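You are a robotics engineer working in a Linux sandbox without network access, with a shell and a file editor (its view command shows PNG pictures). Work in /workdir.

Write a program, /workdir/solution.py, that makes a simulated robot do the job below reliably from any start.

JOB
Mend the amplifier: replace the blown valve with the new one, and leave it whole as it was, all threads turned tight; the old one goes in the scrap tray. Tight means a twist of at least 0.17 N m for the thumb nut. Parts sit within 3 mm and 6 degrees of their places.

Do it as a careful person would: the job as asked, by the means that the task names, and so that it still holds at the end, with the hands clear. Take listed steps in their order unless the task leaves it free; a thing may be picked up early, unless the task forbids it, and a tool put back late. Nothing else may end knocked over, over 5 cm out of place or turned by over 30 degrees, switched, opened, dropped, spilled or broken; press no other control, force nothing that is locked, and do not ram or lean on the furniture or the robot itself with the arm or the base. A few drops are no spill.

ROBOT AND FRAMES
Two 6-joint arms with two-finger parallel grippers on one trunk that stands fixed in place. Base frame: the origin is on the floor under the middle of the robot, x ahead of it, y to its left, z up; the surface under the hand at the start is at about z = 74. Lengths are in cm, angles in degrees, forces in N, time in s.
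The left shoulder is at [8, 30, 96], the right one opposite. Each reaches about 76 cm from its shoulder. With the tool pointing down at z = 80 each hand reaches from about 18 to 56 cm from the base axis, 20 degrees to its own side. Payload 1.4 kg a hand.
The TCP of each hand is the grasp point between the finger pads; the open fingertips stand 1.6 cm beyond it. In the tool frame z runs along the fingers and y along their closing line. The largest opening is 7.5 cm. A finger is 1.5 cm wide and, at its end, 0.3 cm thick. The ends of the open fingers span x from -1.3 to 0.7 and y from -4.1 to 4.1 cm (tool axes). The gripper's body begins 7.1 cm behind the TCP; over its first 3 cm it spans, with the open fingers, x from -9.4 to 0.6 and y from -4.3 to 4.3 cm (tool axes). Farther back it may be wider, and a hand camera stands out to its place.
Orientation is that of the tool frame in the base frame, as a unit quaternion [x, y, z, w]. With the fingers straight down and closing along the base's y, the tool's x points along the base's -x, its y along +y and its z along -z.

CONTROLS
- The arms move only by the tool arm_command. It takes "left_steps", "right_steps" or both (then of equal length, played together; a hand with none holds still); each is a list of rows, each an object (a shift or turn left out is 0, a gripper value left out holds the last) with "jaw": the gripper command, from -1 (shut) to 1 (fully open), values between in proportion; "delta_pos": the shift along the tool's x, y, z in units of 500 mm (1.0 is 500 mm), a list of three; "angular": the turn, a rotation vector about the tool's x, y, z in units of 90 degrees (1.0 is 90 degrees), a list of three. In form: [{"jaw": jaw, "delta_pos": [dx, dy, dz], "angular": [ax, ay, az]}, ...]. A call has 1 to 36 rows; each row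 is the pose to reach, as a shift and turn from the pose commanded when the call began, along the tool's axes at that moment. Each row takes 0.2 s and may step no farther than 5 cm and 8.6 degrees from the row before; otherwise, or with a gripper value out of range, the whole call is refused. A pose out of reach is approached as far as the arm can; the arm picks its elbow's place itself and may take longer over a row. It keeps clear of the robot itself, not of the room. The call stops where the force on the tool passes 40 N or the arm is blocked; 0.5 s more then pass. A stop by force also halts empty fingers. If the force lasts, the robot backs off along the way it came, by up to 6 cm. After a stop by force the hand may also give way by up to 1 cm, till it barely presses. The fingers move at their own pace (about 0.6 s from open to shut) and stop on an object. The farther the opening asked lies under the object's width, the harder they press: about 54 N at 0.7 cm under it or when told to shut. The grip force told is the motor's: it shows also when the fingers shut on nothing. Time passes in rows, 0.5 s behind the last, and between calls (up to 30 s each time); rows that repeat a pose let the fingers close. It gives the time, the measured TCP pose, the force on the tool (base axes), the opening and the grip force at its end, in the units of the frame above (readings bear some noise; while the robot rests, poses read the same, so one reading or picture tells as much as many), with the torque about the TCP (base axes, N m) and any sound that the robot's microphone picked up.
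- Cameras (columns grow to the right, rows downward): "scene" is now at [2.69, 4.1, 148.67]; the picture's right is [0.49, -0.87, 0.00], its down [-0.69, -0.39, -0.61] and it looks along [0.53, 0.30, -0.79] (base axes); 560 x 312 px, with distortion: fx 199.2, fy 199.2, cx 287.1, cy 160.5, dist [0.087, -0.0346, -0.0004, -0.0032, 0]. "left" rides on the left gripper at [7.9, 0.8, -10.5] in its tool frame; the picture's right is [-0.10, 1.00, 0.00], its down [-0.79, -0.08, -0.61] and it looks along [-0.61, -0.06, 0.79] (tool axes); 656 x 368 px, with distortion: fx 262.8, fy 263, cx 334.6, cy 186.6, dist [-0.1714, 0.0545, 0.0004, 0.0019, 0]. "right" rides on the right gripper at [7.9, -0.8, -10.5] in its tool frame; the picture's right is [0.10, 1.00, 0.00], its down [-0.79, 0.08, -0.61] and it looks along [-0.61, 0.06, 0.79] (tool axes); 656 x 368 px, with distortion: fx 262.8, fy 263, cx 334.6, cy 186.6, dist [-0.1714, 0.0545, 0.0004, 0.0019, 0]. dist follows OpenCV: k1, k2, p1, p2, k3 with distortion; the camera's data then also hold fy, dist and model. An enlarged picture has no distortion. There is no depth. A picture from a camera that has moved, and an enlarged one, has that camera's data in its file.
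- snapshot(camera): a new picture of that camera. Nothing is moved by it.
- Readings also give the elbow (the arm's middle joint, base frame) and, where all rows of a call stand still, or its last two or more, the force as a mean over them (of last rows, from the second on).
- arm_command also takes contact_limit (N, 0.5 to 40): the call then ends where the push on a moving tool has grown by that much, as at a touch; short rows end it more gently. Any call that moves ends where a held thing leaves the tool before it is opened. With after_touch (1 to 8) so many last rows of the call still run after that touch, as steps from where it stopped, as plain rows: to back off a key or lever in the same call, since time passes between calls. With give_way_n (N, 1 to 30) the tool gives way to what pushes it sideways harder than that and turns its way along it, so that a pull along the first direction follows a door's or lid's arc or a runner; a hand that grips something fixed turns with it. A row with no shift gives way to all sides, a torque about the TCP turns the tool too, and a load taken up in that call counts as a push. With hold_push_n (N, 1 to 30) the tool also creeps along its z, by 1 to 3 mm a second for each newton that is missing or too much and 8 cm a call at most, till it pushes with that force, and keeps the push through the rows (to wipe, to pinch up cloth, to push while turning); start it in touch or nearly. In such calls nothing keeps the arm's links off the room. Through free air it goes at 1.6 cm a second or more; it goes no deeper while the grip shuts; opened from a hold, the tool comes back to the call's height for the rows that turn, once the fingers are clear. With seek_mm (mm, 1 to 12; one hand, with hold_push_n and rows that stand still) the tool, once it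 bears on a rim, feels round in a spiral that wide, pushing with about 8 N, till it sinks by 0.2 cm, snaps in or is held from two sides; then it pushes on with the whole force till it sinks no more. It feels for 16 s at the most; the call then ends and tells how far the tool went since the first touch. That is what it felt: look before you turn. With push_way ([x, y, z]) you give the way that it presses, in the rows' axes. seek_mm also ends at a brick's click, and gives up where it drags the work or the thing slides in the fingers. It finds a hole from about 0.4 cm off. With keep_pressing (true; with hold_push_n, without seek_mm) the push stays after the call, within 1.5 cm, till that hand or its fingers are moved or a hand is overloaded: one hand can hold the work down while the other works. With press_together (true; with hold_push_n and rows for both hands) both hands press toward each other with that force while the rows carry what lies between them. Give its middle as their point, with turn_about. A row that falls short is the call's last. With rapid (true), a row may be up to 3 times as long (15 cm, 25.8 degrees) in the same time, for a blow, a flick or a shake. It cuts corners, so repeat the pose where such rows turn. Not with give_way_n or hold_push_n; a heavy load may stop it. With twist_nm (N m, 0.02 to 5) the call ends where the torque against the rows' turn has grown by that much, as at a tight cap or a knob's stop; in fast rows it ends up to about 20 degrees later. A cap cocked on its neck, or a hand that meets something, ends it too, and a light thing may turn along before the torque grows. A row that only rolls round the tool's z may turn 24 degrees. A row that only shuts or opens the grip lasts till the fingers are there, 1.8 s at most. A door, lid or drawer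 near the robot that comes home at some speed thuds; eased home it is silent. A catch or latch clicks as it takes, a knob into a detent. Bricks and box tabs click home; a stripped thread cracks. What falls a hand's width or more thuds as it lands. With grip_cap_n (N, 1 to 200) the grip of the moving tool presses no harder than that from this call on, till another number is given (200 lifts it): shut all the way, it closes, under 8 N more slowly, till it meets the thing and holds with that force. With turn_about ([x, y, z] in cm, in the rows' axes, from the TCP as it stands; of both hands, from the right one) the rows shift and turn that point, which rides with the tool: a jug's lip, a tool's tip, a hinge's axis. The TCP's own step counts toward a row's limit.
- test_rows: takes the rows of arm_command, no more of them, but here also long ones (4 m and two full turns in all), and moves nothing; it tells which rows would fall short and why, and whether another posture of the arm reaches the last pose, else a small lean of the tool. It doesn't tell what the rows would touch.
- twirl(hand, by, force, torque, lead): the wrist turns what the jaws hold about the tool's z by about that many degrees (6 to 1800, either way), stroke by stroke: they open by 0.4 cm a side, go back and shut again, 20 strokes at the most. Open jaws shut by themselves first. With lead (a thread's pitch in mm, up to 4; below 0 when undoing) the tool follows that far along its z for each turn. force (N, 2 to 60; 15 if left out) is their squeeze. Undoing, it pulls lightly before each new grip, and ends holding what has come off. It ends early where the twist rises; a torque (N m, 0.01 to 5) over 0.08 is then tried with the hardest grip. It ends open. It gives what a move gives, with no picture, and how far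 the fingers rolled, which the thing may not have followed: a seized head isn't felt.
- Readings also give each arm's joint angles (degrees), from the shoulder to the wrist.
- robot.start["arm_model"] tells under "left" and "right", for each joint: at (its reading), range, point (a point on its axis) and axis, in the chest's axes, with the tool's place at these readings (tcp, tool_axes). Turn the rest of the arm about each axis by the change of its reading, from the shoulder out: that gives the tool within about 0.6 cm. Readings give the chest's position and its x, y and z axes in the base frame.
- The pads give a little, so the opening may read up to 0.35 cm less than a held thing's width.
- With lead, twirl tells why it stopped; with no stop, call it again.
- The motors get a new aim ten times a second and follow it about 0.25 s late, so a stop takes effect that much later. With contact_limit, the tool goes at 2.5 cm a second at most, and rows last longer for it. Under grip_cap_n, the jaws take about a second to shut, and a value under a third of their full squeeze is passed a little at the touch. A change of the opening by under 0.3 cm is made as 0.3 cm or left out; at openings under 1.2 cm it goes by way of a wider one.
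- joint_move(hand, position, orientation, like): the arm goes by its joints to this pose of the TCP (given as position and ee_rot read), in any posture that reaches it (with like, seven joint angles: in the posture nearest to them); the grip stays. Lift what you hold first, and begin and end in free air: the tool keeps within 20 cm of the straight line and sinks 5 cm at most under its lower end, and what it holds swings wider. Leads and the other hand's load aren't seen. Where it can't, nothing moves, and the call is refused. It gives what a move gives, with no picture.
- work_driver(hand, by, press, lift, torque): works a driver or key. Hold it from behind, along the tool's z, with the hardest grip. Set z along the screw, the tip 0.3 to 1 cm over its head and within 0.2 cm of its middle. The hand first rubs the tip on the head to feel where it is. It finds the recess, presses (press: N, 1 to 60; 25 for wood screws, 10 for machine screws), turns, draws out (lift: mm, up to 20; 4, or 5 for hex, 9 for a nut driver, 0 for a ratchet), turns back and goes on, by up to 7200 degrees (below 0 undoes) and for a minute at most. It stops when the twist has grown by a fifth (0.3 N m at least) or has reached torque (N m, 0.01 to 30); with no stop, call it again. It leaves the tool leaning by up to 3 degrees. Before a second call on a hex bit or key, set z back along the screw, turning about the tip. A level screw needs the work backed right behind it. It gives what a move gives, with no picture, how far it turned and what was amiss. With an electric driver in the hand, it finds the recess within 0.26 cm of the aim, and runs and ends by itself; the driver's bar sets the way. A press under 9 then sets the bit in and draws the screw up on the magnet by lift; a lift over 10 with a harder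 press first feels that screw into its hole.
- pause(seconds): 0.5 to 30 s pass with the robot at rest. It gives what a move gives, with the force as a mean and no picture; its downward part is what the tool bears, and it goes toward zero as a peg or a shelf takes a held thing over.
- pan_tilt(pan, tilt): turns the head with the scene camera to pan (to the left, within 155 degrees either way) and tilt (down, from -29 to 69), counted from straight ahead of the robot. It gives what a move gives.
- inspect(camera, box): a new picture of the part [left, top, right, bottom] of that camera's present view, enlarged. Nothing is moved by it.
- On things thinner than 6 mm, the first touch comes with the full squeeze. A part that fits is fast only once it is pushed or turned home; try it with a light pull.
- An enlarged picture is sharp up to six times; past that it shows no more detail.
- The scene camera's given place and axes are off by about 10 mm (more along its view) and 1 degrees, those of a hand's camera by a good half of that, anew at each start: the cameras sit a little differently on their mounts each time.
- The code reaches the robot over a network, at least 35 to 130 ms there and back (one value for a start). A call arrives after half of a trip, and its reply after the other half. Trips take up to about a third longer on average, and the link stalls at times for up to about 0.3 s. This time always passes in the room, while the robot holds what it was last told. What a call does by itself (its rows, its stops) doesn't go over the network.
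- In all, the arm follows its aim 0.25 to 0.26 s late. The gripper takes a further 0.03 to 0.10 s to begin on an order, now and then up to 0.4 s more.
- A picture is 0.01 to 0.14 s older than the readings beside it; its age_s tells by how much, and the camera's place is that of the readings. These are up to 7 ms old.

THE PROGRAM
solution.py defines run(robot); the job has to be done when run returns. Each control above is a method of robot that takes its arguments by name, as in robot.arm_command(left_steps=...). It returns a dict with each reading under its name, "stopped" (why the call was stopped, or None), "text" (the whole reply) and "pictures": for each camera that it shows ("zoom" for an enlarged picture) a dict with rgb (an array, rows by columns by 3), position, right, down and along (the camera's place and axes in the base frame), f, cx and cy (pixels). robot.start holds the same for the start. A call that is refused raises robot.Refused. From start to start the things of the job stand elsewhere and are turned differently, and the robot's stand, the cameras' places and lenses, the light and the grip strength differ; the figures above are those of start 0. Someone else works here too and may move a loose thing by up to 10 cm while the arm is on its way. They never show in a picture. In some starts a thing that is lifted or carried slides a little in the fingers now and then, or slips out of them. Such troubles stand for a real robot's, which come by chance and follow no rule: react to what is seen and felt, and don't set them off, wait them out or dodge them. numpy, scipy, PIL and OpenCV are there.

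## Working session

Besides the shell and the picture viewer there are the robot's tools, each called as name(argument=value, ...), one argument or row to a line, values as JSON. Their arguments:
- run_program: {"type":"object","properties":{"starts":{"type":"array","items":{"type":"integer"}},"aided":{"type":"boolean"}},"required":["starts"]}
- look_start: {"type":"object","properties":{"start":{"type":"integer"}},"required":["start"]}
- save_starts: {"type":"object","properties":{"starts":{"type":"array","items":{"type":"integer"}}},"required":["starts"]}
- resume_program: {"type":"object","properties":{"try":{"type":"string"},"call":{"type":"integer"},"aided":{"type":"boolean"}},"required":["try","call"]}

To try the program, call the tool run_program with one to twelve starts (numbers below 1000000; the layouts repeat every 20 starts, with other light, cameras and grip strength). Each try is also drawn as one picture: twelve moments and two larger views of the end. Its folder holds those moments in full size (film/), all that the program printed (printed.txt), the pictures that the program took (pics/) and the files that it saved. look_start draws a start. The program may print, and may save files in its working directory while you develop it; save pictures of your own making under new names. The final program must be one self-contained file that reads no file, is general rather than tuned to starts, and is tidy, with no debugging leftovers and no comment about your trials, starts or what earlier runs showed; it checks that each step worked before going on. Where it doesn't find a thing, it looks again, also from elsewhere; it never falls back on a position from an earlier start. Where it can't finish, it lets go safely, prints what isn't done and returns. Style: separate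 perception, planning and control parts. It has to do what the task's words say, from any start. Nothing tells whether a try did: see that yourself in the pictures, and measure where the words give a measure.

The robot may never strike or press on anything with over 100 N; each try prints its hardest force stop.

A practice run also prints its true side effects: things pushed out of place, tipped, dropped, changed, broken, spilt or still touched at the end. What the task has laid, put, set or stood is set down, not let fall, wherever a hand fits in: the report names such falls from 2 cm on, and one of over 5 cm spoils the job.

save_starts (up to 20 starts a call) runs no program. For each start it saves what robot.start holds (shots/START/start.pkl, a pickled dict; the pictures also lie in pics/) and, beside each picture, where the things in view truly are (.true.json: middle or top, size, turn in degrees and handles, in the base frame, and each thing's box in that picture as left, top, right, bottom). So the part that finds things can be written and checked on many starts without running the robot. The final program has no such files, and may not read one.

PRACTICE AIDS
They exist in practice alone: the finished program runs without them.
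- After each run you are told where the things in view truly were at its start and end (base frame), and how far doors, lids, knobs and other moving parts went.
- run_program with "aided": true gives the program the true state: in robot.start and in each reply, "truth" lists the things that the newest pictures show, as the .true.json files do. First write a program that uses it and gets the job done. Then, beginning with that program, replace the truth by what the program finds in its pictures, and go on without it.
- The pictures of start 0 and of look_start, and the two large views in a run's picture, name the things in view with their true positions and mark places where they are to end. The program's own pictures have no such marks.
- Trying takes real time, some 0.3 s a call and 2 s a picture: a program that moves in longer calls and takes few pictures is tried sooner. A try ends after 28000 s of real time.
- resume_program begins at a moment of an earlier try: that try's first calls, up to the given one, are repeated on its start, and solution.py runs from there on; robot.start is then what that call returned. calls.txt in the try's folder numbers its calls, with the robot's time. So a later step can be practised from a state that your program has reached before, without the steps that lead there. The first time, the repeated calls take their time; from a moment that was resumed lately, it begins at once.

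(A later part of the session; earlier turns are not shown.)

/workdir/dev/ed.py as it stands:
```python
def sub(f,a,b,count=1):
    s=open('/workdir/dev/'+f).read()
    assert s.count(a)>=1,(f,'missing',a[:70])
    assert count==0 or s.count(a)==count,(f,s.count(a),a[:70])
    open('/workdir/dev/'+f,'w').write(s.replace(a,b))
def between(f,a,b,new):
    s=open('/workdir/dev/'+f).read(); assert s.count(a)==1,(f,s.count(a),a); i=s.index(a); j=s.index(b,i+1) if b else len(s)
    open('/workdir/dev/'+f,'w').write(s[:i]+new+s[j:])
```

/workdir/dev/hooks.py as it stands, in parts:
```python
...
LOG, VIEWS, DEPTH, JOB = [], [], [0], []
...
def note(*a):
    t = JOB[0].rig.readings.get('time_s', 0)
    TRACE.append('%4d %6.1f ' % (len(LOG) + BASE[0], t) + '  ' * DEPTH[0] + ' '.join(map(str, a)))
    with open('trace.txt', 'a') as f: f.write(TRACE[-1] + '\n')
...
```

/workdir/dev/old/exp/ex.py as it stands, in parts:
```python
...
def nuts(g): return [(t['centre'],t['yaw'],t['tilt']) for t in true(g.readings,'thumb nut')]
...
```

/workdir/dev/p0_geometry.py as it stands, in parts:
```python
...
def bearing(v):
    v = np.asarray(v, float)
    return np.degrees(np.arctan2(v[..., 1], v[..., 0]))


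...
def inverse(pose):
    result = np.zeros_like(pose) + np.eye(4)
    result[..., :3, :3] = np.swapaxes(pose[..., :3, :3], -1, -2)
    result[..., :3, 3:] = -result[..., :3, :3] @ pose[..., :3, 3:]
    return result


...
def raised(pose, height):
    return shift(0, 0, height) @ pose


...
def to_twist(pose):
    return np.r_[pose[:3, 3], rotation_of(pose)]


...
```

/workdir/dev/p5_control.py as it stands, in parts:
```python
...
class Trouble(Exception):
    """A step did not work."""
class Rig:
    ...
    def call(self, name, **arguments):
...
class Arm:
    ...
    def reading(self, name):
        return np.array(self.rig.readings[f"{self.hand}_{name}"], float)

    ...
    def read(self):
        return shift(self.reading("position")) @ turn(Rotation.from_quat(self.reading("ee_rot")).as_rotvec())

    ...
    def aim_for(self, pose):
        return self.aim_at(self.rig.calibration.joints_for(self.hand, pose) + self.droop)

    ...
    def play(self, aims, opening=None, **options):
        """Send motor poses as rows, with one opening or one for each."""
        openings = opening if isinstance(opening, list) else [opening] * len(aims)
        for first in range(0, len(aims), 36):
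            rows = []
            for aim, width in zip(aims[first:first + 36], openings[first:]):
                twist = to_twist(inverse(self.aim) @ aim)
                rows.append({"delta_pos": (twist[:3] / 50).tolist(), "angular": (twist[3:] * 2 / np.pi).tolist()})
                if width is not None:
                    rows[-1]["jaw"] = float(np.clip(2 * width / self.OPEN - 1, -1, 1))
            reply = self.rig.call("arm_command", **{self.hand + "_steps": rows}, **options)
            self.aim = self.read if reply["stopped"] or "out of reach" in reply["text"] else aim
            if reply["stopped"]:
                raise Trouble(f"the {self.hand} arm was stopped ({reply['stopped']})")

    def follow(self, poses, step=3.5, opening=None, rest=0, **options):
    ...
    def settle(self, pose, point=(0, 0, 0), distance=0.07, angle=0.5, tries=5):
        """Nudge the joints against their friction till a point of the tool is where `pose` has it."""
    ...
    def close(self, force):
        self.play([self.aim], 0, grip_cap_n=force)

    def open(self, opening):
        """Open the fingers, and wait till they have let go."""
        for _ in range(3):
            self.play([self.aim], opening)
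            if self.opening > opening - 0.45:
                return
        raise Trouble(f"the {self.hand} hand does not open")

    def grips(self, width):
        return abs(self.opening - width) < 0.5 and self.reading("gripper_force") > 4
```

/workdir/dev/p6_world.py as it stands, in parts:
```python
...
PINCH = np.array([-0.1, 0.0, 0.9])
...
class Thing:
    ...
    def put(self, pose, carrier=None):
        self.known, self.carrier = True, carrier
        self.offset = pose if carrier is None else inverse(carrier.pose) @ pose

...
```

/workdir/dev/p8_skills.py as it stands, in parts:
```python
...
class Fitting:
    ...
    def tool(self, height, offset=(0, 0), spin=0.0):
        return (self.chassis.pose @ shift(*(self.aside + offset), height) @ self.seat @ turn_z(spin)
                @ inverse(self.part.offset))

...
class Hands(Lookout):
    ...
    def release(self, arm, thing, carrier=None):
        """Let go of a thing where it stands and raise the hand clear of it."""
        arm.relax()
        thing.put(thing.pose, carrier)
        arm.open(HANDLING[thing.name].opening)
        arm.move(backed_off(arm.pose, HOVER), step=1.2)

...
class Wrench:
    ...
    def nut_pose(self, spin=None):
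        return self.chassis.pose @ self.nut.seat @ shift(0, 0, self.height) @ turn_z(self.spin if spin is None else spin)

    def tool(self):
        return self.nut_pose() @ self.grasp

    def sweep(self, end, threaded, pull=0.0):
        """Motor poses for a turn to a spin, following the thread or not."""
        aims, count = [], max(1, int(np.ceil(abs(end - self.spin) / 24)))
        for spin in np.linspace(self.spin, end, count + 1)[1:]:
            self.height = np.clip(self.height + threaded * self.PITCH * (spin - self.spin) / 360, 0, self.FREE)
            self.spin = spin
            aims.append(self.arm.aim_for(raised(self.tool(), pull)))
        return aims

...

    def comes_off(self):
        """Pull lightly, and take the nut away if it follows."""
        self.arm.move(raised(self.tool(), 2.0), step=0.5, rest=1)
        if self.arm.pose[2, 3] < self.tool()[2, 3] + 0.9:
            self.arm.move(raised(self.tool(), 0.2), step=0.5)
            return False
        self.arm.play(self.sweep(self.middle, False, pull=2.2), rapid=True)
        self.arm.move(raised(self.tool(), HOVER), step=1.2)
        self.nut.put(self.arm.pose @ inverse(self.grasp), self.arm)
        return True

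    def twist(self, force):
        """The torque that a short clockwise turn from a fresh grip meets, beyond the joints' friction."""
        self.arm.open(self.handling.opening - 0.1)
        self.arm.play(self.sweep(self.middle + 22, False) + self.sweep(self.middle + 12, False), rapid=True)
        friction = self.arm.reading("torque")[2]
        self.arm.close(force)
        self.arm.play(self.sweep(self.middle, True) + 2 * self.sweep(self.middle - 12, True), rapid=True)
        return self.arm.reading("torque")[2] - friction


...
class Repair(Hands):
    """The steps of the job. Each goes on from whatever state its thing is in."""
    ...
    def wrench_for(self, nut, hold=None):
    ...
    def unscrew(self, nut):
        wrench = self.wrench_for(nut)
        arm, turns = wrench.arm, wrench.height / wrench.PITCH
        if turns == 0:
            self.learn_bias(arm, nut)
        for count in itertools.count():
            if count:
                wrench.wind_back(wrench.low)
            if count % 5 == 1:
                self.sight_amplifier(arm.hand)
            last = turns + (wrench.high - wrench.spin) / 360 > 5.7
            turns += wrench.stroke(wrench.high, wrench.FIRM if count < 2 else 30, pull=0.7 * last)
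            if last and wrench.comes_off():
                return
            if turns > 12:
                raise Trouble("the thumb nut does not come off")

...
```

```bash
cd /workdir/dev && cat p2b_search.py && cat hooks.py mk.py tr.sh rp.py
```

```text
# =============================================================================
# Perception: finding things on the table by their colours
# =============================================================================

def table_grid(centre, half, cell, height=TABLE):
    steps = np.arange(-round(half / cell), round(half / cell) + 1) * cell
    return np.stack(np.broadcast_arrays(centre[0] + steps[:, None], centre[1] + steps, height), -1)


def shade_and_tint(rgb, table_colour):
    """Brightness and hue of colours, measured against the table's."""
    ratio = np.asarray(rgb, float) / table_colour
    mean = ratio.mean(-1, keepdims=True)
    return np.log(mean[..., 0] + 0.1), (ratio - mean) / (mean + 0.15)


def likeness(shade, tint, name):
    own_shade, own_tint = shade_and_tint(COLOURS[name], COLOURS["table"])
    strength = np.linalg.norm(own_tint)
    spread_shade, spread_tint = 0.2 + 0.25 * strength + 0.06 * abs(own_shade), 0.09 + 0.22 * strength
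    square = ((shade - own_shade) / spread_shade) ** 2 + ((tint - own_tint) ** 2).sum(-1) / spread_tint ** 2
    return np.exp(-0.5 * square)


def table_colour_in(view, points):
    """The commonest grey that the view shows at these base-frame points."""
    pixels, depth = view.project(points)
    rgb = view.colours(pixels[None], 1.5)[0][view.contains(pixels) & (depth > 2)]
    rgb = rgb[(np.abs(warmth(rgb)) < 0.3) & (rgb.mean(1) > 45)]
    if len(rgb) < 20:
        return None
    shade, tint = shade_and_tint(rgb[::len(rgb) // 600 + 1], np.median(rgb, axis=0))
    traits = np.column_stack([shade / 0.12, tint / 0.025])
    near = np.linalg.norm(traits[:, None] - traits, axis=2) < 1
    return rgb[::len(rgb) // 600 + 1][near[near.sum(1).argmax()]].mean(0)


def search(view, table_colour, solids, attitudes, centre, radius, others=(), count=3):
    """The likeliest (score, pose) pairs for a body that rests within `radius` of `centre`."""
    corners = apply(attitudes, corners_of(solids))
    extent, height = np.linalg.norm(corners[..., :2], axis=-1).max(), corners[..., 2].max() / 2
    cell = extent / 13
    half = extent + 1.2 * height + 3 * cell
    places = table_grid(centre, radius, cell)
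    pattern = view.project(table_grid(centre, half, cell, TABLE + height))[0]
    ground = table_grid(centre, cell * (len(places) // 2 + len(pattern) // 2), cell, TABLE + height)
    pixels, depth = view.project(ground)
    hidden = view.cast(pixels.reshape(-1, 2), others)[0].reshape(depth.shape) < depth + 2 * height
    known = view.contains(pixels) & (depth > 2) & ~hidden
    blur = round(max(0.5, 0.35 * cell * view.f / max(np.median(depth), 2)), 1)
    shade, tint = shade_and_tint(view.colours(pixels, blur), table_colour)
    bare = likeness(shade, tint, "table")
    evidence = {solid.colour: known * (likeness(shade, tint, solid.colour) - 0.5 * bare)
                for solid in solids if solid.weight}
    evidence["table"] = known * (bare - 0.5)
    scores = []
    for attitude in attitudes:
        names = view.cast(pattern.reshape(-1, 2), [(shift(*centre[:2], TABLE) @ attitude, solids)])[1]
        names = names.reshape(pattern.shape[:2])
        masks = {name: names == name for name in evidence}
        masks["table"] = ndimage.binary_dilation(names != "table", iterations=3) & masks["table"]
        weights = {name: np.sqrt(mask.sum()) for name, mask in masks.items()}
        scores.append(sum(cv2.matchTemplate(evidence[name].astype(np.float32), mask.astype(np.float32), cv2.TM_CCORR)
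                          / max(weights[name], 1) for name, mask in masks.items()) / sum(weights.values()))
    scores, found = np.array(scores), []
    for _ in range(count):
        best, row, column = np.unravel_index(scores.argmax(), scores.shape)
        found.append((scores[best, row, column], shift(places[row, column]) @ attitudes[best]))
        alike = np.einsum("nij,ij->n", attitudes[:, :3, :3], attitudes[best, :3, :3]) > 2
        scores[alike[:, None, None] & (np.linalg.norm(places - places[row, column], axis=-1) < extent / 2)] = -1
    return found


def scan(view, table_colour, solids, attitudes, others, count):
    """Like `search`, over all of the work area that the view shows."""
    pitch = 0.4 * (view.pose[2, 3] - TABLE)
    centres = table_grid((47, 0), 70, pitch).reshape(-1, 3) + [pitch / 2, pitch / 2, 0]
    pixels, depth = view.project(centres)
    centres = centres[view.contains(pixels, -30) & (depth > 2) & (np.abs(centres[:, :2] - (50, 0)) < (45, 68)).all(1)]
    rough = [hit for centre in centres
             for hit in search(view, table_colour, solids, attitudes, centre, 0.55 * pitch, others, 2)]
    found = []
    for _, guess in sorted(rough, key=lambda hit: -hit[0])[:2 * count]:
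        score, pose = search(view, table_colour, solids, attitudes, guess[:3, 3], 4, others, 1)[0]
        if all((np.array(gap(pose, other)) > (2.5, 40)).any() for _, other in found):
            found.append((score, pose))
    return sorted(found, key=lambda hit: -hit[0])[:count]


class TableMap:
    """Where the table is bare, and how high unknown things on it can be."""

    CELL, HIGHEST = 0.5, 30

    def __init__(self):
        self.points = table_grid((50, 0), 80, self.CELL)[70:270]
        self.bare = np.zeros(self.points.shape[:2], bool)
        self.tops = np.zeros(self.bare.shape)
        self.bound = np.full(self.bare.shape, float(self.HIGHEST))
        self.distances = np.full((*self.bare.shape, self.HIGHEST + 6), 99.0)

    def lookup(self, values, points, outside):
        """The values of the cells under base-frame points."""
        index = np.rint((points[..., :2] - self.points[0, 0, :2]) / self.CELL).astype(int)
        inside = ((index >= 0) & (index < self.bare.shape)).all(-1)
        index = np.where(inside[..., None], index, 0)
        if values.ndim == 3:
            layer = np.clip(np.rint(points[..., 2] - TABLE), 0, values.shape[2] - 1).astype(int)
            return np.where(inside, values[index[..., 0], index[..., 1], layer], outside)
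        return np.where(inside, values[index[..., 0], index[..., 1]], outside)

    def update(self, view, table_colour, things, hands):
        """Take in a view that shows the (pose, solids) pairs of known things and of the hands."""
        pixels, depth = view.project(self.points)
        seen = view.contains(pixels, 2) & (depth > 2) & (np.linalg.norm(self.points - view.pose[:3, 3], axis=-1) < 130)
        known, own = np.zeros_like(seen), np.zeros_like(seen)
        known[seen] = view.cast(pixels[seen], things)[0] < np.inf
        own[seen] = view.cast(pixels[seen], hands)[0] < np.inf
        blur = round(max(0.7, 0.45 * self.CELL * view.f / np.median(depth[seen])), 1)
        shade, tint = shade_and_tint(view.colours(pixels, blur), table_colour)
        traits = np.dstack([shade, 3 * tint])
        rough = np.linalg.norm(ndimage.morphological_gradient(traits, (3, 3, 1)), axis=-1)
        plain = seen & ~known & ~own & (rough < 0.085) & (np.linalg.norm(tint, axis=-1) < 0.07)
        patches, count = ndimage.label(ndimage.binary_opening(plain, np.ones((3, 3))))
        halo, bare = ndimage.binary_dilation(known, iterations=8), np.zeros_like(seen)
        for patch in (patches == label for label in np.unique(patches[halo | self.bare]) if label):
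            if patch.sum() > 60 and np.linalg.norm(np.median(tint[patch], axis=0)) < 0.03:
                bare |= patch
        bare = ndimage.binary_dilation(bare, np.ones((3, 3)))
        explained = bare | ndimage.binary_dilation(known, iterations=5) | ndimage.binary_dilation(own, iterations=6)
        standing = ndimage.binary_opening(seen & ~explained, np.ones((3, 3)))
        self.bare |= bare
        eye = view.pose[:3, 3]
        for height in np.arange(0, min(self.HIGHEST, 0.7 * (eye[2] - TABLE))):
            behind = eye + (self.points + height * UP - eye) * (eye[2] - TABLE) / (eye[2] - TABLE - height)
            self.bound[self.lookup(bare, behind, False) & (self.bound > height)] = height
            standing &= ~self.lookup(explained, behind, False)
            self.tops[standing & (self.tops <= height)] = height + 1
        extent = np.zeros(self.bare.shape, np.uint8)
        if self.bare.any():
            cv2.fillConvexPoly(extent, cv2.convexHull(np.argwhere(self.bare)[:, ::-1].astype(np.int32)), 1)
        self.heights = np.minimum(self.bound, self.tops) * ndimage.binary_erosion(extent, iterations=4)
        empty = self.heights[..., None] <= np.arange(self.distances.shape[2])
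        if not empty.all():
            self.distances = ndimage.distance_transform_edt(empty, (self.CELL, self.CELL, 1))

    def distance(self, points):
        """How far base-frame points are from unknown things."""
        return self.lookup(self.distances, points, 99.0)


# ---- development hooks ----
import base64, pickle, sys, time, traceback, zlib
np.set_printoptions(precision=2, suppress=True, linewidth=190)
LOG, VIEWS, DEPTH, JOB = [], [], [0], []
TRACE = []
def note(*a):
    t = JOB[0].rig.readings.get('time_s', 0)
    TRACE.append('%4d %6.1f ' % (len(LOG) + BASE[0], t) + '  ' * DEPTH[0] + ' '.join(map(str, a)))
    with open('trace.txt', 'a') as f: f.write(TRACE[-1] + '\n')
BASE = [0]
_call = Rig.call
def _logged(self, name, **k):
    r = _call(self, name, **k)
    LOG.append((name, k, {a: b for a, b in r.items() if a != 'pictures'}))
    if r.get('stopped'): note('!! stopped:', r['stopped'])
    if 'out of reach' in r.get('text', ''): note('!! OUT OF REACH', [l for l in r['text'].split('\n') if 'out of reach' in l][0][50:200])
    if r.get('heard'): note('heard', r['heard'])
    return r
Rig.call = _logged
_pic = Rig.picture
def _logpic(self, camera, *a, **k):
    v = _pic(self, camera, *a, **k); v.n = len(LOG) + BASE[0]
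    W = JOB[0].world
    VIEWS.append(dict(n=v.n, jpg=cv2.imencode('.png', v.rgb.astype(np.uint8))[1], f=v.f, centre=v.centre, pose=v.pose.copy(), reported=v.reported, camera=camera, joints=v.joints,
        tools={h: a.pose for h, a in self.arms.items()}, openings={h: a.opening for h, a in self.arms.items()}, amp=self.calibration.amplifier, mount=dict(self.calibration.mount),
        truth=LOG[-1][2].get('truth'), state=get_state(JOB[0], False), readings={a: b for a, b in self.readings.items() if a not in ('pictures', 'truth', 'text', 'arm_model')}))
    return v
Rig.picture = _logpic
def tw(T):
    t = to_twist(T); return np.r_[t[:3], np.degrees(t[3:])]
def truth_of(name):
    for _, _, r in LOG[:-3:-1]:
        found = [t for t in r.get('truth') or [] if t['name'] == name and 'centre' in t]
        if found: return found
    return []
MID = {'thumb nut': 0.65, 'guard cage': 6.3, 'keeper bar': 0.4, 'valve shield': 4.4, 'blown valve': 4.0, 'new valve': 4.0, 'scrap tray': 1.5, 'valve stand': 0.9}
def versus(thing):
    if thing is None or thing.name not in MID or thing.offset is None or (thing.carrier is not None and not JOB[0].world.chassis.known): return ''
    mine = apply(thing.pose, (0, 0, MID[thing.name])); ts = truth_of(thing.name)
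    if not ts: return '%s at %s' % (thing.name, mine)
    t = min(ts, key=lambda t: np.linalg.norm(mine - t['centre']))
    return '%s at %s err %s tilt %.1f/%s' % (thing.name, mine, mine - t['centre'], angle_between(thing.pose[:3, 2], UP), t.get('tilt'))
def brief(x):
    if isinstance(x, Thing): return x.name
    if isinstance(x, Arm): return x.hand
    if isinstance(x, Hold): return '%s%d' % (x.hand[0], x.grasp)
    if isinstance(x, Transfer): return '>'.join(map(brief, x.holds)) + ' cost %.1f' % x.cost
    if isinstance(x, Fit): return 'fit %.2f/%.0f' % (x.support, x.amount)
    if isinstance(x, View): return 'view%d' % x.n
    if isinstance(x, np.ndarray) and x.shape == (4, 4): return '@%s' % np.round(x[:3, 3], 1)
    if isinstance(x, (tuple, list)): return '(' + ','.join(map(brief, x[:4])) + ')'
    if isinstance(x, (float, np.floating)): return '%.2f' % x
    if isinstance(x, (int, str, bool, np.integer, np.bool_, type(None), np.ndarray)): return str(x)
    return '.'
def traced(cls, name, enter=True, check=False):
    if not hasattr(cls, name): return
    f = getattr(cls, name)
    def g(self, *a, **k):
        head = name + '(' + ', '.join(map(brief, a)) + ')'; t0 = time.process_time()
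        if enter: note(head)
        DEPTH[0] += 1
        try: r = f(self, *a, **k)
        finally: DEPTH[0] -= 1
        thing = next((x for x in a if isinstance(x, Thing)), None); cpu = time.process_time() - t0
        if not enter or check: note('  ->' if enter else head + ' ->', brief(r) if r is not None or not check else '', versus(thing) if check else '', 'cpu %.1f' % cpu if cpu > 1.5 and not enter else '')
        return r
    setattr(cls, name, g)
for n in 'wake prepare take_off scrap fit_part fit_nut finish recover back_off give_up calibrate survey unscrew bring hand_over press_home check_seated fetch roll_closer shift_valve'.split(): traced(Repair, n)
for n in 'grasp lift set_down mate'.split(): traced(Repair, n, True, True)
for n in 'sight sight_load release find_in'.split(): traced(Repair, n, False, True)
for n in 'travel'.split(): traced(Repair, n, False)
for n in 'observe_amplifier fit_fingers fit_resting fit_gripped fit_seated tray_is_filled'.split(): traced(World, n, False)
for n in 'transfer strokes pressing allot_spots'.split(): traced(Planner, n, False)
for n in 'twist comes_off'.split(): traced(Wrench, n, False)
traced(HoleSearch, 'missed', False)
def _fitting(name):
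    f = getattr(Fitting, name)
    def g(self, *a):
        f(self, *a); note(name, brief(a), '->', np.r_[self.place()[0], self.place()[1]], 'F', self.arm.reading('contact_force'), [(t['centre'], t['tilt']) for t in truth_of(self.part.name) if np.linalg.norm(self.part.middle() - t['centre']) < 4])
    setattr(Fitting, name, g)
for n in ('wiggle', 'lower'): _fitting(n)
_close = Arm.close
def _closed(self, force):
    _close(self, force); note('close', force, 'width %.2f grip %.1f' % (self.opening, self.reading('gripper_force')))
Arm.close = _closed
_push = Arm.push
def _pushed(self, pose, point, force):
    _push(self, pose, point, force); note('push', force, 'moved', tw(inverse(pose) @ self.pose)[3:], self.pose[:3, 3] - pose[:3, 3], 'F', self.reading('contact_force'))
Arm.push = _pushed
_stroke = Wrench.stroke
def _stroked(self, *a, **k):
    e = apply(self.arm.pose, PINCH) - apply(self.tool(), PINCH)
    r = _stroke(self, *a, **k); note('stroke', brief(a), 'off', e, 'w %.2f tz %.2f' % (self.arm.opening, self.arm.reading('torque')[2]), [(t['centre'][2], t['yaw'], t['tilt']) for t in truth_of('thumb nut') if np.linalg.norm(self.nut.middle() - t['centre']) < 3], 'h %.2f' % self.height); return r
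Wrench.stroke = _stroked
_bias = Repair.learn_bias
def _biased(self, arm, part):
    _bias(self, arm, part); note('bias', tw(part.bias), versus(part))
Repair.learn_bias = _biased
_init = Trouble.__init__
def _troubled(self, *a):
    _init(self, *a); note('!! TROUBLE', *a)
Trouble.__init__ = _troubled
def everything(W): return [W.chassis, *W.covers, W.old_valve, W.new_valve, W.tray, W.stand]
def get_state(J, table=True):
    W, g = J.world, J.rig; T = everything(W)
    def who(c): return c.hand if isinstance(c, Arm) else 'chassis' if c is W.chassis else None if c is None else 'cal'
    import copy
    return dict(cal=copy.deepcopy(g.calibration.__dict__), aims={h: (a.aim, a.droop) for h, a in g.arms.items()},
        things=[({k: v for k, v in t.__dict__.items() if k in ('known', 'offset', 'grasp', 'bias')}, who(t.carrier), t in W.things) for t in T],
        spots={T.index(t): p for t, p in J.planner.spots.items()}, holds={T.index(t): (h.hand, int(h.grasp)) for t, h in J.holds.items()},
        table={k: getattr(W.table, k).astype(np.uint8) for k in ('bare', 'tops', 'bound', 'heights') if hasattr(W.table, k)} if table else None,
        lenses={k: {a: (b if a != 'rgb' else b.shape) for a, b in v.items()} for k, v in g.lenses.items()})
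def set_state(J, d):
    W, g = J.world, J.rig; T = everything(W); g.calibration.__dict__.update(d['cal'])
    for h, a in g.arms.items(): a.aim, a.droop = d['aims'][h]
    for t, (v, c, present) in zip(T, d['things']):
        t.__dict__.update(v); t.carrier = {'chassis': W.chassis, 'cal': g.calibration, None: None, **g.arms}[c]
    W.things = [t for t, x in zip(T, d['things']) if x[2]]
    J.planner.spots = {T[i]: p for i, p in d['spots'].items()}; J.holds = {T[i]: Hold(*h) for i, h in d['holds'].items()}
    g.lenses = {k: {a: (b if a != 'rgb' else np.zeros(b, np.uint8)) for a, b in v.items()} for k, v in d['lenses'].items()}
    if d['table']:
        for k, v in d['table'].items(): setattr(W.table, k, v.astype(bool if k == 'bare' else float))
        if 'heights' in d['table']:
            empty = W.table.heights[..., None] <= np.arange(W.table.distances.shape[2])
            if not empty.all(): W.table.distances = ndimage.distance_transform_edt(empty, (0.5, 0.5, 1))
RESUME, LAST, PATIENCE = None, 99, 99
class Enough(Exception): pass
def run(robot):
    if RESUME: robot.start.setdefault('pictures', {})
    J = Repair(Rig(robot)); JOB.append(J); steps = J.steps(); first = 0; STATES = {}
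    if RESUME:
        first, BASE[0], d = pickle.loads(zlib.decompress(base64.b64decode(RESUME))); set_state(J, d)
    def wrapped(i, step):
        def f(thing):
            if i not in STATES: STATES[i] = (i, len(LOG) + BASE[0], get_state(J)); note('== step', i)
            if sum('TROUBLE' in l for l in TRACE) > PATIENCE: raise Enough()
            step(thing)
        return f
    J.steps = lambda: [(l, wrapped(i, s), t) for i, (l, s, t) in enumerate(steps)][first:LAST + 1]
    try:
        undone = J.run(); print('undone:', undone, 'time', J.rig.readings['time_s'])
        STATES[LAST + 1] = (LAST + 1, len(LOG) + BASE[0], get_state(J))
    except Enough: print('enough')
    except Exception:
        note(traceback.format_exc()); print(traceback.format_exc()[-200:])
    pickle.dump((LOG, VIEWS, STATES), open('log.pkl', 'wb'))
#!/usr/bin/env python3
"""mk.py final | mk.py dev [last=N] [patience=N] [resume=RUN:STEP] [extra.py]"""
import sys,pickle,zlib,base64,glob,os
os.chdir('/workdir/dev')
MODS='p0_geometry p1_arm p2_fit p3_models p2b_search p4_calib p6_world p7_plan p5_control p8_skills'.split()
def source(): return ''.join(open(m+'.py').read() for m in MODS)
if __name__=='__main__':
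    s=source()
    if sys.argv[1]=='dev':
        s+=open('hooks.py').read()
        for a in sys.argv[2:]:
            if a.endswith('.py'): s+='\n'+open(a).read(); continue
            k,v=a.split('=')
            if k=='resume':
                r,st=v.split(':'); d=glob.glob('/workdir/runs/%s*'%r)[0]; S=pickle.load(open(d+'/log.pkl','rb'))[2][int(st)]
                s+='\nRESUME=%r\n'%base64.b64encode(zlib.compress(pickle.dumps(S))).decode(); print('resume',os.path.basename(d),'call',S[1])
            else: s+='\n%s=%s\n'%(k.upper(),v)
    open('../solution.py','w').write(s); exec(compile(s,'solution.py','exec'),{'__name__':'__main__'}); os.system('date')
#!/bin/bash
# tr.sh run from_step to_step [grep -v pattern]
awk -v a=$2 -v b=$3 '/== step/{s=$NF} s>=a&&s<=b' /workdir/runs/$1*/trace.txt | grep -v "${4:-travel\|observe_amp.*fit 0.[789]}" | sed 's/  */ /g; s/\[ /[/g; s/ \]/]/g; s/thumb nut/nut/g; s/keeper bar/bar/g; s/guard cage/cage/g; s/valve shield/shield/g; s/blown valve/old/g; s/new valve/new/g; s/scrap tray/tray/g' | cut -c1-${W:-150}
"""replay helper: J=at(run,n) -> Repair object in the state of picture n (table from step states); view(n)"""
import sys,pickle,glob,os,time
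sys.path.insert(0,'/workdir/dev'); import mk
exec(mk.source()); exec(open('/workdir/dev/dbg.py').read())
_h=open('/workdir/dev/hooks.py').read(); exec('def everything'+_h.split('def everything')[1].split('RESUME, LAST')[0])
class Fake:
    class Refused(Exception): pass
    def __init__(s,r): s.start=dict(r,pictures={})
_cache={}
def log(run):
    if run not in _cache: _cache[run]=pickle.load(open(sorted(glob.glob('/workdir/runs/%s*/log.pkl'%run))[-1],'rb'))
    return _cache[run]
def at(run,n):
    L,V,S=log(run); v=[x for x in V if x['n']<=n][-1]; J=Repair(Rig(Fake(v['readings'])))
    st=[s for s in S.values() if s[1]<=n and 'heights' in s[2]['table']]; d=dict(v['state']); d['table']=max(st,key=lambda s:s[1])[2]['table'] if st else None
    set_state(J,d)
    w=View(dict(rgb=cv2.imdecode(v['jpg'],1),f=v['f'],cx=v['centre'][0]+.5,cy=v['centre'][1]+.5,position=[0,0,0],along=[0,0,1],right=[1,0,0]),v['pose']); w.reported=v['reported']; w.camera=v['camera']; w.joints=v['joints']; w.n=v['n']; w.truth=v['truth']
    return J,w
def shown(J,w,things=None,**k):
    W=J.world; things=W.present() if things is None else things
    return overlay(w,[(t.pose,t.solids) for t in things],W.own_bodies(w)+[(t.pose,t.solids) for t in W.present() if t not in things],text=str(w.n),**k)
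```

```bash
cd /workdir/dev && cat ed.py && cat > /tmp/e1.py <<'EOF'
exec(open('/workdir/dev/ed.py').read())
sub('p5_control.py','''        """Send motor poses as rows, with one opening or one for each."""
        openings = opening if isinstance(opening, list) else [opening] * len(aims)
        for first in range(0, len(aims), 36):
            rows = []
            for aim, width in zip(aims[first:first + 36], openings[first:]):
                twist = to_twist(inverse(self.aim) @ aim)
                rows.append({"delta_pos": (twist[:3] / 50).tolist(), "angular": (twist[3:] * 2 / np.pi).tolist()})
                if width is not None:
                    rows[-1]["jaw"] = float(np.clip(2 * width / self.OPEN - 1, -1, 1))
            reply = self.rig.call("arm_command", **{self.hand + "_steps": rows}, **options)
            self.aim = self.read if reply["stopped"] or "out of reach" in reply["text"] else aim
            if reply["stopped"]:
                raise Trouble(f"the {self.hand} arm was stopped ({reply['stopped']})")
''','''        """Send motor poses as rows. Returns False if a limit on the twist ended them."""
        for first in range(0, len(aims), 36):
            rows = []
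            for aim in aims[first:first + 36]:
                twist = to_twist(inverse(self.aim) @ aim)
                rows.append({"delta_pos": (twist[:3] / 50).tolist(), "angular": (twist[3:] * 2 / np.pi).tolist()})
                if opening is not None:
                    rows[-1]["jaw"] = float(np.clip(2 * opening / self.OPEN - 1, -1, 1))
            reply = self.rig.call("arm_command", **{self.hand + "_steps": rows}, **options)
            self.aim = self.read if reply["stopped"] or "out of reach" in reply["text"] else aim
            if "twist_nm" in options and any(word in str(reply["stopped"]) for word in ("twist", "torque")):
                return False
            if reply["stopped"]:
                raise Trouble(f"the {self.hand} arm was stopped ({reply['stopped']})")
        return True
''')
between('p8_skills.py','    def sweep(self, end','    def comes_off','''    def advance(self, spin, threaded):
        self.height = np.clip(self.height + threaded * self.PITCH * (spin - self.spin) / 360, 0, self.FREE)
        self.spin = spin

    def sweep(self, end, threaded, pull=0.0, step=24):
        """Motor poses for a turn to a spin, following the thread or not."""
        aims, count = [], max(1, int(np.ceil(abs(end - self.spin) / step)))
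        for spin in np.linspace(self.spin, end, count + 1)[1:]:
            self.advance(spin, threaded)
            aims.append(self.arm.aim_for(raised(self.tool(), pull)))
        return aims

    def wind_back(self, spin):
        """Open the fingers and turn them to a spin."""
        self.arm.open(self.handling.opening - 0.1)
        self.arm.play(self.sweep(spin, False), rapid=True)
        self.arm.settle(self.tool(), PINCH, 0.15, 3.0, tries=1)

    def stroke(self, end, force, pull=0.0, step=24, **options):
        """Grip the nut and turn it toward a spin. Returns the number of turns, and whether it got there."""
        arm, start = self.arm, self.spin
        aims = [arm.aim] * 2 + self.sweep(end, True, pull, step)
        free = arm.play(aims, 0, rapid=True, grip_cap_n=force, **options)
        if not free:
            x_axis = (inverse(self.nut_pose((start + end) / 2)) @ arm.pose @ inverse(self.grasp))[:3, 0]
            self.advance((start + end) / 2 + bearing(x_axis), True)
        self.nut.put(self.nut_pose(), self.chassis)
        if not arm.grips(self.handling.width):
            raise Trouble("the fingers lost the thumb nut")
        return abs(self.spin - start) / 360, free

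''')
between('p8_skills.py','    def twist(self, force)','\n\n# =====','''    def resists(self, twist):
        """Whether a short, slow turn from a fresh and firm grip meets this twist."""
        self.wind_back(min(self.middle + 36, self.high))
        self.arm.play(self.sweep(self.spin - 6, False))
        self.arm.close(self.FIRM)
        return not self.stroke(max(self.spin - 60, self.low), self.FIRM, step=6, twist_nm=twist)[1]
''')
sub('p8_skills.py','''            turns += wrench.stroke(wrench.high, wrench.FIRM if count < 2 else 30, pull=0.7 * last)
''','''            turns += wrench.stroke(wrench.high, wrench.FIRM if count < 2 else 30, pull=0.7 * last)[0]
''')
EOF
python3 /tmp/e1.py; grep -n "def bearing" -A4 p0_geometry.py
cat > x_twist.py <<'EOF'
def _exp(self, nut):
    w = self.wrench_for(nut); arm = w.arm
    note('sweep', w.low, w.high)
    t = 0
    for c in range(8):
        if c: w.wind_back(w.low)
        t += w.stroke(w.high, 200)[0]
        if t > 1.6: break
    note('undone turns', t)
    k = self.world.nuts.index(nut)
    for c in range(8):
        w.wind_back(w.high)
        r = w.stroke(w.low, (20, 30)[k], pull=-0.25, twist_nm=(0.06, 0.12)[k]); note('   ->', r, 'spin %.0f' % w.spin, arm.reading('torque'), LOG[-1][2]['text'][:260].replace('\n', ' | ') if not r[1] else '')
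        t -= r[0]
        if t < -0.1 and not r[1] or t < -0.6: break
    for c in range(4):
        r = w.resists((0.2, 0.3)[k]); note('   resists', r, 'spin %.0f' % (w.spin - w.middle), arm.reading('torque'))
    self.release(arm, nut, self.world.chassis); nut.offset = nut.seat
Repair.take_off = _exp
EOF
sed -i "s/for n in 'twist comes_off'/for n in 'resists comes_off'/" hooks.py
./mk.py dev last=2 patience=2 x_twist.py
```

```text
def sub(f,a,b,count=1):
    s=open('/workdir/dev/'+f).read()
    assert s.count(a)>=1,(f,'missing',a[:70])
    assert count==0 or s.count(a)==count,(f,s.count(a),a[:70])
    open('/workdir/dev/'+f,'w').write(s.replace(a,b))
def between(f,a,b,new):
    s=open('/workdir/dev/'+f).read(); assert s.count(a)==1,(f,s.count(a),a); i=s.index(a); j=s.index(b,i+1) if b else len(s)
    open('/workdir/dev/'+f,'w').write(s[:i]+new+s[j:])
30:def bearing(v):
31-    v = np.asarray(v, float)
32-    return np.degrees(np.arctan2(v[..., 1], v[..., 0]))
33-
34-
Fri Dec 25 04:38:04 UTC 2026
```

run_program(
  starts=[2,4,8,10],
  aided=true,
)

```text
start 2: the program ran to its end; ended at 278 s after 176 calls; force stops 0; side effects: none; picture: runs/024_start2/film.png
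truly, at the start (base frame, cm): valve amplifier middle [50.6, 18.9, 82.6], turned -100.0 degrees; guard cage middle [46.8, 19.6, 85.7], turned -100.0 degrees; new valve middle [63.1, -8.2, 75.5], turned -149.0 degrees; valve shield middle [46.8, 19.6, 83.8], turned -100.0 degrees; thumb nut middle [48.0, 26.3, 90.6], turned -100.0 degrees; thumb nut middle [45.6, 12.9, 90.6], turned -100.0 degrees; scrap tray top [42.7, -10.8, 74.4], turned 90.0 degrees; transistor middle [44.7, -35.0, 74.7], turned -90.0 degrees; transistor middle [38.7, -41.2, 74.7], turned -90.0 degrees; white jack socket middle [50.7, -34.8, 74.7], turned -90.0 degrees; yellow potentiometer middle [44.7, -41.2, 75.7], turned -90.0 degrees; blue potentiometer middle [50.7, -41.2, 75.7], turned -90.0 degrees; black jack socket middle [56.7, -35.2, 74.7], turned -90.0 degrees; pedal battery middle [37.7, -48.2, 74.8], turned -90.0 degrees; scrap tray middle [42.7, -10.8, 75.5], turned -90.0 degrees; circuit board middle [49.2, -48.2, 75.6], turned -90.0 degrees
truly, at the end (base frame, cm): valve amplifier middle [50.6, 18.9, 82.6], turned -100.0 degrees; guard cage middle [46.8, 19.6, 85.7], turned -100.0 degrees; new valve middle [63.1, -8.2, 75.5], turned -149.0 degrees; valve shield middle [46.8, 19.6, 83.8], turned -100.0 degrees; thumb nut middle [48.0, 26.3, 90.6], turned -135.0 degrees; thumb nut middle [45.6, 12.9, 90.6], turned -142.0 degrees; scrap tray top [42.7, -10.8, 74.4], turned 90.0 degrees; pedal battery middle [37.7, -48.2, 74.8], turned -90.0 degrees; scrap tray middle [42.7, -10.8, 75.5], turned -90.0 degrees; valve stand middle [56.7, -10.2, 74.9], turned -90.0 degrees; yellow potentiometer middle [44.7, -41.2, 75.7], turned -90.0 degrees; circuit board middle [49.2, -48.2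, 75.6], turned -90.0 degrees; pedal base middle [49.2, -59.0, 75.0], turned -90.0 degrees; parts rest middle [49.2, -48.2, 74.6], turned -90.0 degrees; leaflet middle [81.8, 9.0, 87.3], turned -103.0 degrees; pedal cover middle [49.2, -69.8, 75.5], turned -90.0 degrees
undone: [] time 277.5

start 4: the program ran to its end; ended at 299 s after 193 calls; force stops 0; side effects: none; picture: runs/024_start4/film.png
truly, at the start (base frame, cm): valve amplifier middle [47.0, -12.7, 82.6], turned -173.0 degrees; guard cage middle [46.6, -9.0, 85.7], turned -173.0 degrees; new valve middle [42.4, -36.1, 75.6], turned -168.0 degrees; valve shield middle [46.6, -9.0, 83.8], turned -173.0 degrees; thumb nut middle [53.4, -8.2, 90.6], turned -173.0 degrees; thumb nut middle [39.8, -9.7, 90.6], turned -173.0 degrees; scrap tray top [22.6, -30.8, 74.4], turned 45.0 degrees; valve stand middle [32.9, -40.2, 74.9], turned -135.0 degrees; scrap tray middle [22.6, -30.8, 75.5], turned -135.0 degrees; leaflet middle [67.1, -39.8, 87.3], turned -142.0 degrees; black jack socket middle [15.2, -57.9, 74.7], turned -135.0 degrees; white jack socket middle [11.2, -53.4, 74.7], turned -135.0 degrees; red potentiometer middle [11.0, -62.2, 75.7], turned -135.0 degrees; blue potentiometer middle [6.7, -57.9, 75.7], turned -135.0 degrees
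truly, at the end (base frame, cm): valve amplifier middle [47.0, -12.7, 82.6], turned -173.0 degrees; guard cage middle [46.6, -9.0, 85.7], turned -173.0 degrees; new valve middle [42.4, -36.1, 75.6], turned -168.0 degrees; valve shield middle [46.6, -9.0, 83.8], turned -173.0 degrees; thumb nut middle [53.4, -8.2, 90.6], turned 160.0 degrees; thumb nut middle [39.8, -9.7, 90.6], turned 143.0 degrees; scrap tray top [22.6, -30.8, 74.4], turned 45.0 degrees; scrap tray middle [22.6, -30.8, 75.5], turned -135.0 degrees; valve stand middle [32.9, -40.2, 74.9], turned -135.0 degrees; leaflet middle [67.1, -39.8, 87.3], turned -142.0 degrees
undone: [] time 298.4

start 8: the program ran to its end; ended at 285 s after 177 calls; force stops 0; side effects: none; picture: runs/024_start8/film.png
truly, at the start (base frame, cm): valve amplifier middle [48.5, 28.4, 82.6], turned -79.0 degrees; guard cage middle [44.8, 27.7, 85.7], turned -79.0 degrees; new valve middle [62.8, 9.4, 75.6], turned -177.0 degrees; valve shield middle [44.8, 27.7, 83.8], turned -79.0 degrees; thumb nut middle [46.0, 21.0, 90.6], turned -79.0 degrees; scrap tray top [47.7, -5.8, 74.4], turned 90.0 degrees; transistor middle [43.7, -36.2, 74.7], turned -90.0 degrees; transistor middle [49.7, -30.0, 74.7], turned -90.0 degrees; yellow potentiometer middle [49.7, -36.2, 75.7], turned -90.0 degrees; pedal battery middle [42.7, -43.2, 74.8], turned -90.0 degrees; white jack socket middle [55.7, -29.8, 74.7], turned -90.0 degrees; blue potentiometer middle [55.7, -36.2, 75.7], turned -90.0 degrees; circuit board middle [54.2, -43.2, 75.6], turned -90.0 degrees; parts rest middle [54.2, -43.2, 74.6], turned -90.0 degrees; black jack socket middle [61.7, -30.2, 74.7], turned -90.0 degrees; red potentiometer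 middle [61.7, -36.2, 75.7], turned -90.0 degrees
truly, at the end (base frame, cm): valve amplifier middle [48.5, 28.4, 82.6], turned -79.0 degrees; guard cage middle [44.8, 27.7, 85.7], turned -79.0 degrees; new valve middle [62.8, 9.4, 75.6], turned -177.0 degrees; valve shield middle [44.8, 27.7, 83.8], turned -79.0 degrees; thumb nut middle [43.5, 34.3, 90.6], turned -123.0 degrees; thumb nut middle [46.0, 21.0, 90.6], turned -160.0 degrees; scrap tray top [47.7, -5.8, 74.4], turned 90.0 degrees; scrap tray middle [47.7, -5.8, 75.5], turned -90.0 degrees; pedal battery middle [42.7, -43.2, 74.8], turned -90.0 degrees; valve stand middle [61.7, -5.2, 74.9], turned -90.0 degrees; leaflet middle [82.8, 5.7, 87.3], turned -96.0 degrees; pedal base middle [54.2, -54.0, 75.0], turned -90.0 degrees; pedal cover middle [54.2, -64.8, 75.5], turned -90.0 degrees; yellow potentiometer middle [49.7, -36.2, 75.7], turned -90.0 degrees; circuit board middle [54.2, -43.2, 75.6], turned -90.0 degrees; parts rest middle [54.2, -43.2, 74.6], turned -90.0 degrees
undone: [] time 285.1

start 10: the program ran to its end; ended at 286 s after 175 calls; force stops 0; side effects: none; picture: runs/024_start10/film.png
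truly, at the start (base frame, cm): valve amplifier middle [47.3, -28.7, 82.6], turned -149.0 degrees; guard cage middle [45.3, -25.4, 85.7], turned -149.0 degrees; new valve middle [56.4, -40.9, 75.5], turned -44.0 degrees; valve shield middle [45.3, -25.4, 83.8], turned -149.0 degrees; thumb nut middle [51.1, -21.9, 90.6], turned -149.0 degrees; thumb nut middle [39.5, -29.0, 90.6], turned -149.0 degrees; scrap tray top [26.1, -48.4, 74.4], turned 45.0 degrees; scrap tray middle [26.1, -48.4, 75.5], turned -135.0 degrees; valve stand middle [36.4, -57.9, 74.9], turned -135.0 degrees
truly, at the end (base frame, cm): valve amplifier middle [47.3, -28.7, 82.6], turned -149.0 degrees; guard cage middle [45.3, -25.4, 85.7], turned -149.0 degrees; new valve middle [56.4, -40.9, 75.5], turned -44.0 degrees; valve shield middle [45.3, -25.4, 83.8], turned -149.0 degrees; thumb nut middle [51.1, -21.9, 90.6], turned -176.0 degrees; thumb nut middle [39.5, -29.0, 90.6], turned 174.0 degrees; scrap tray top [26.1, -48.4, 74.4], turned 45.0 degrees; scrap tray middle [26.1, -48.4, 75.5], turned -135.0 degrees; valve stand middle [36.4, -57.9, 74.9], turned -135.0 degrees; leaflet middle [67.5, -61.1, 87.3], turned -123.0 degrees
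undone: [] time 286.1
```

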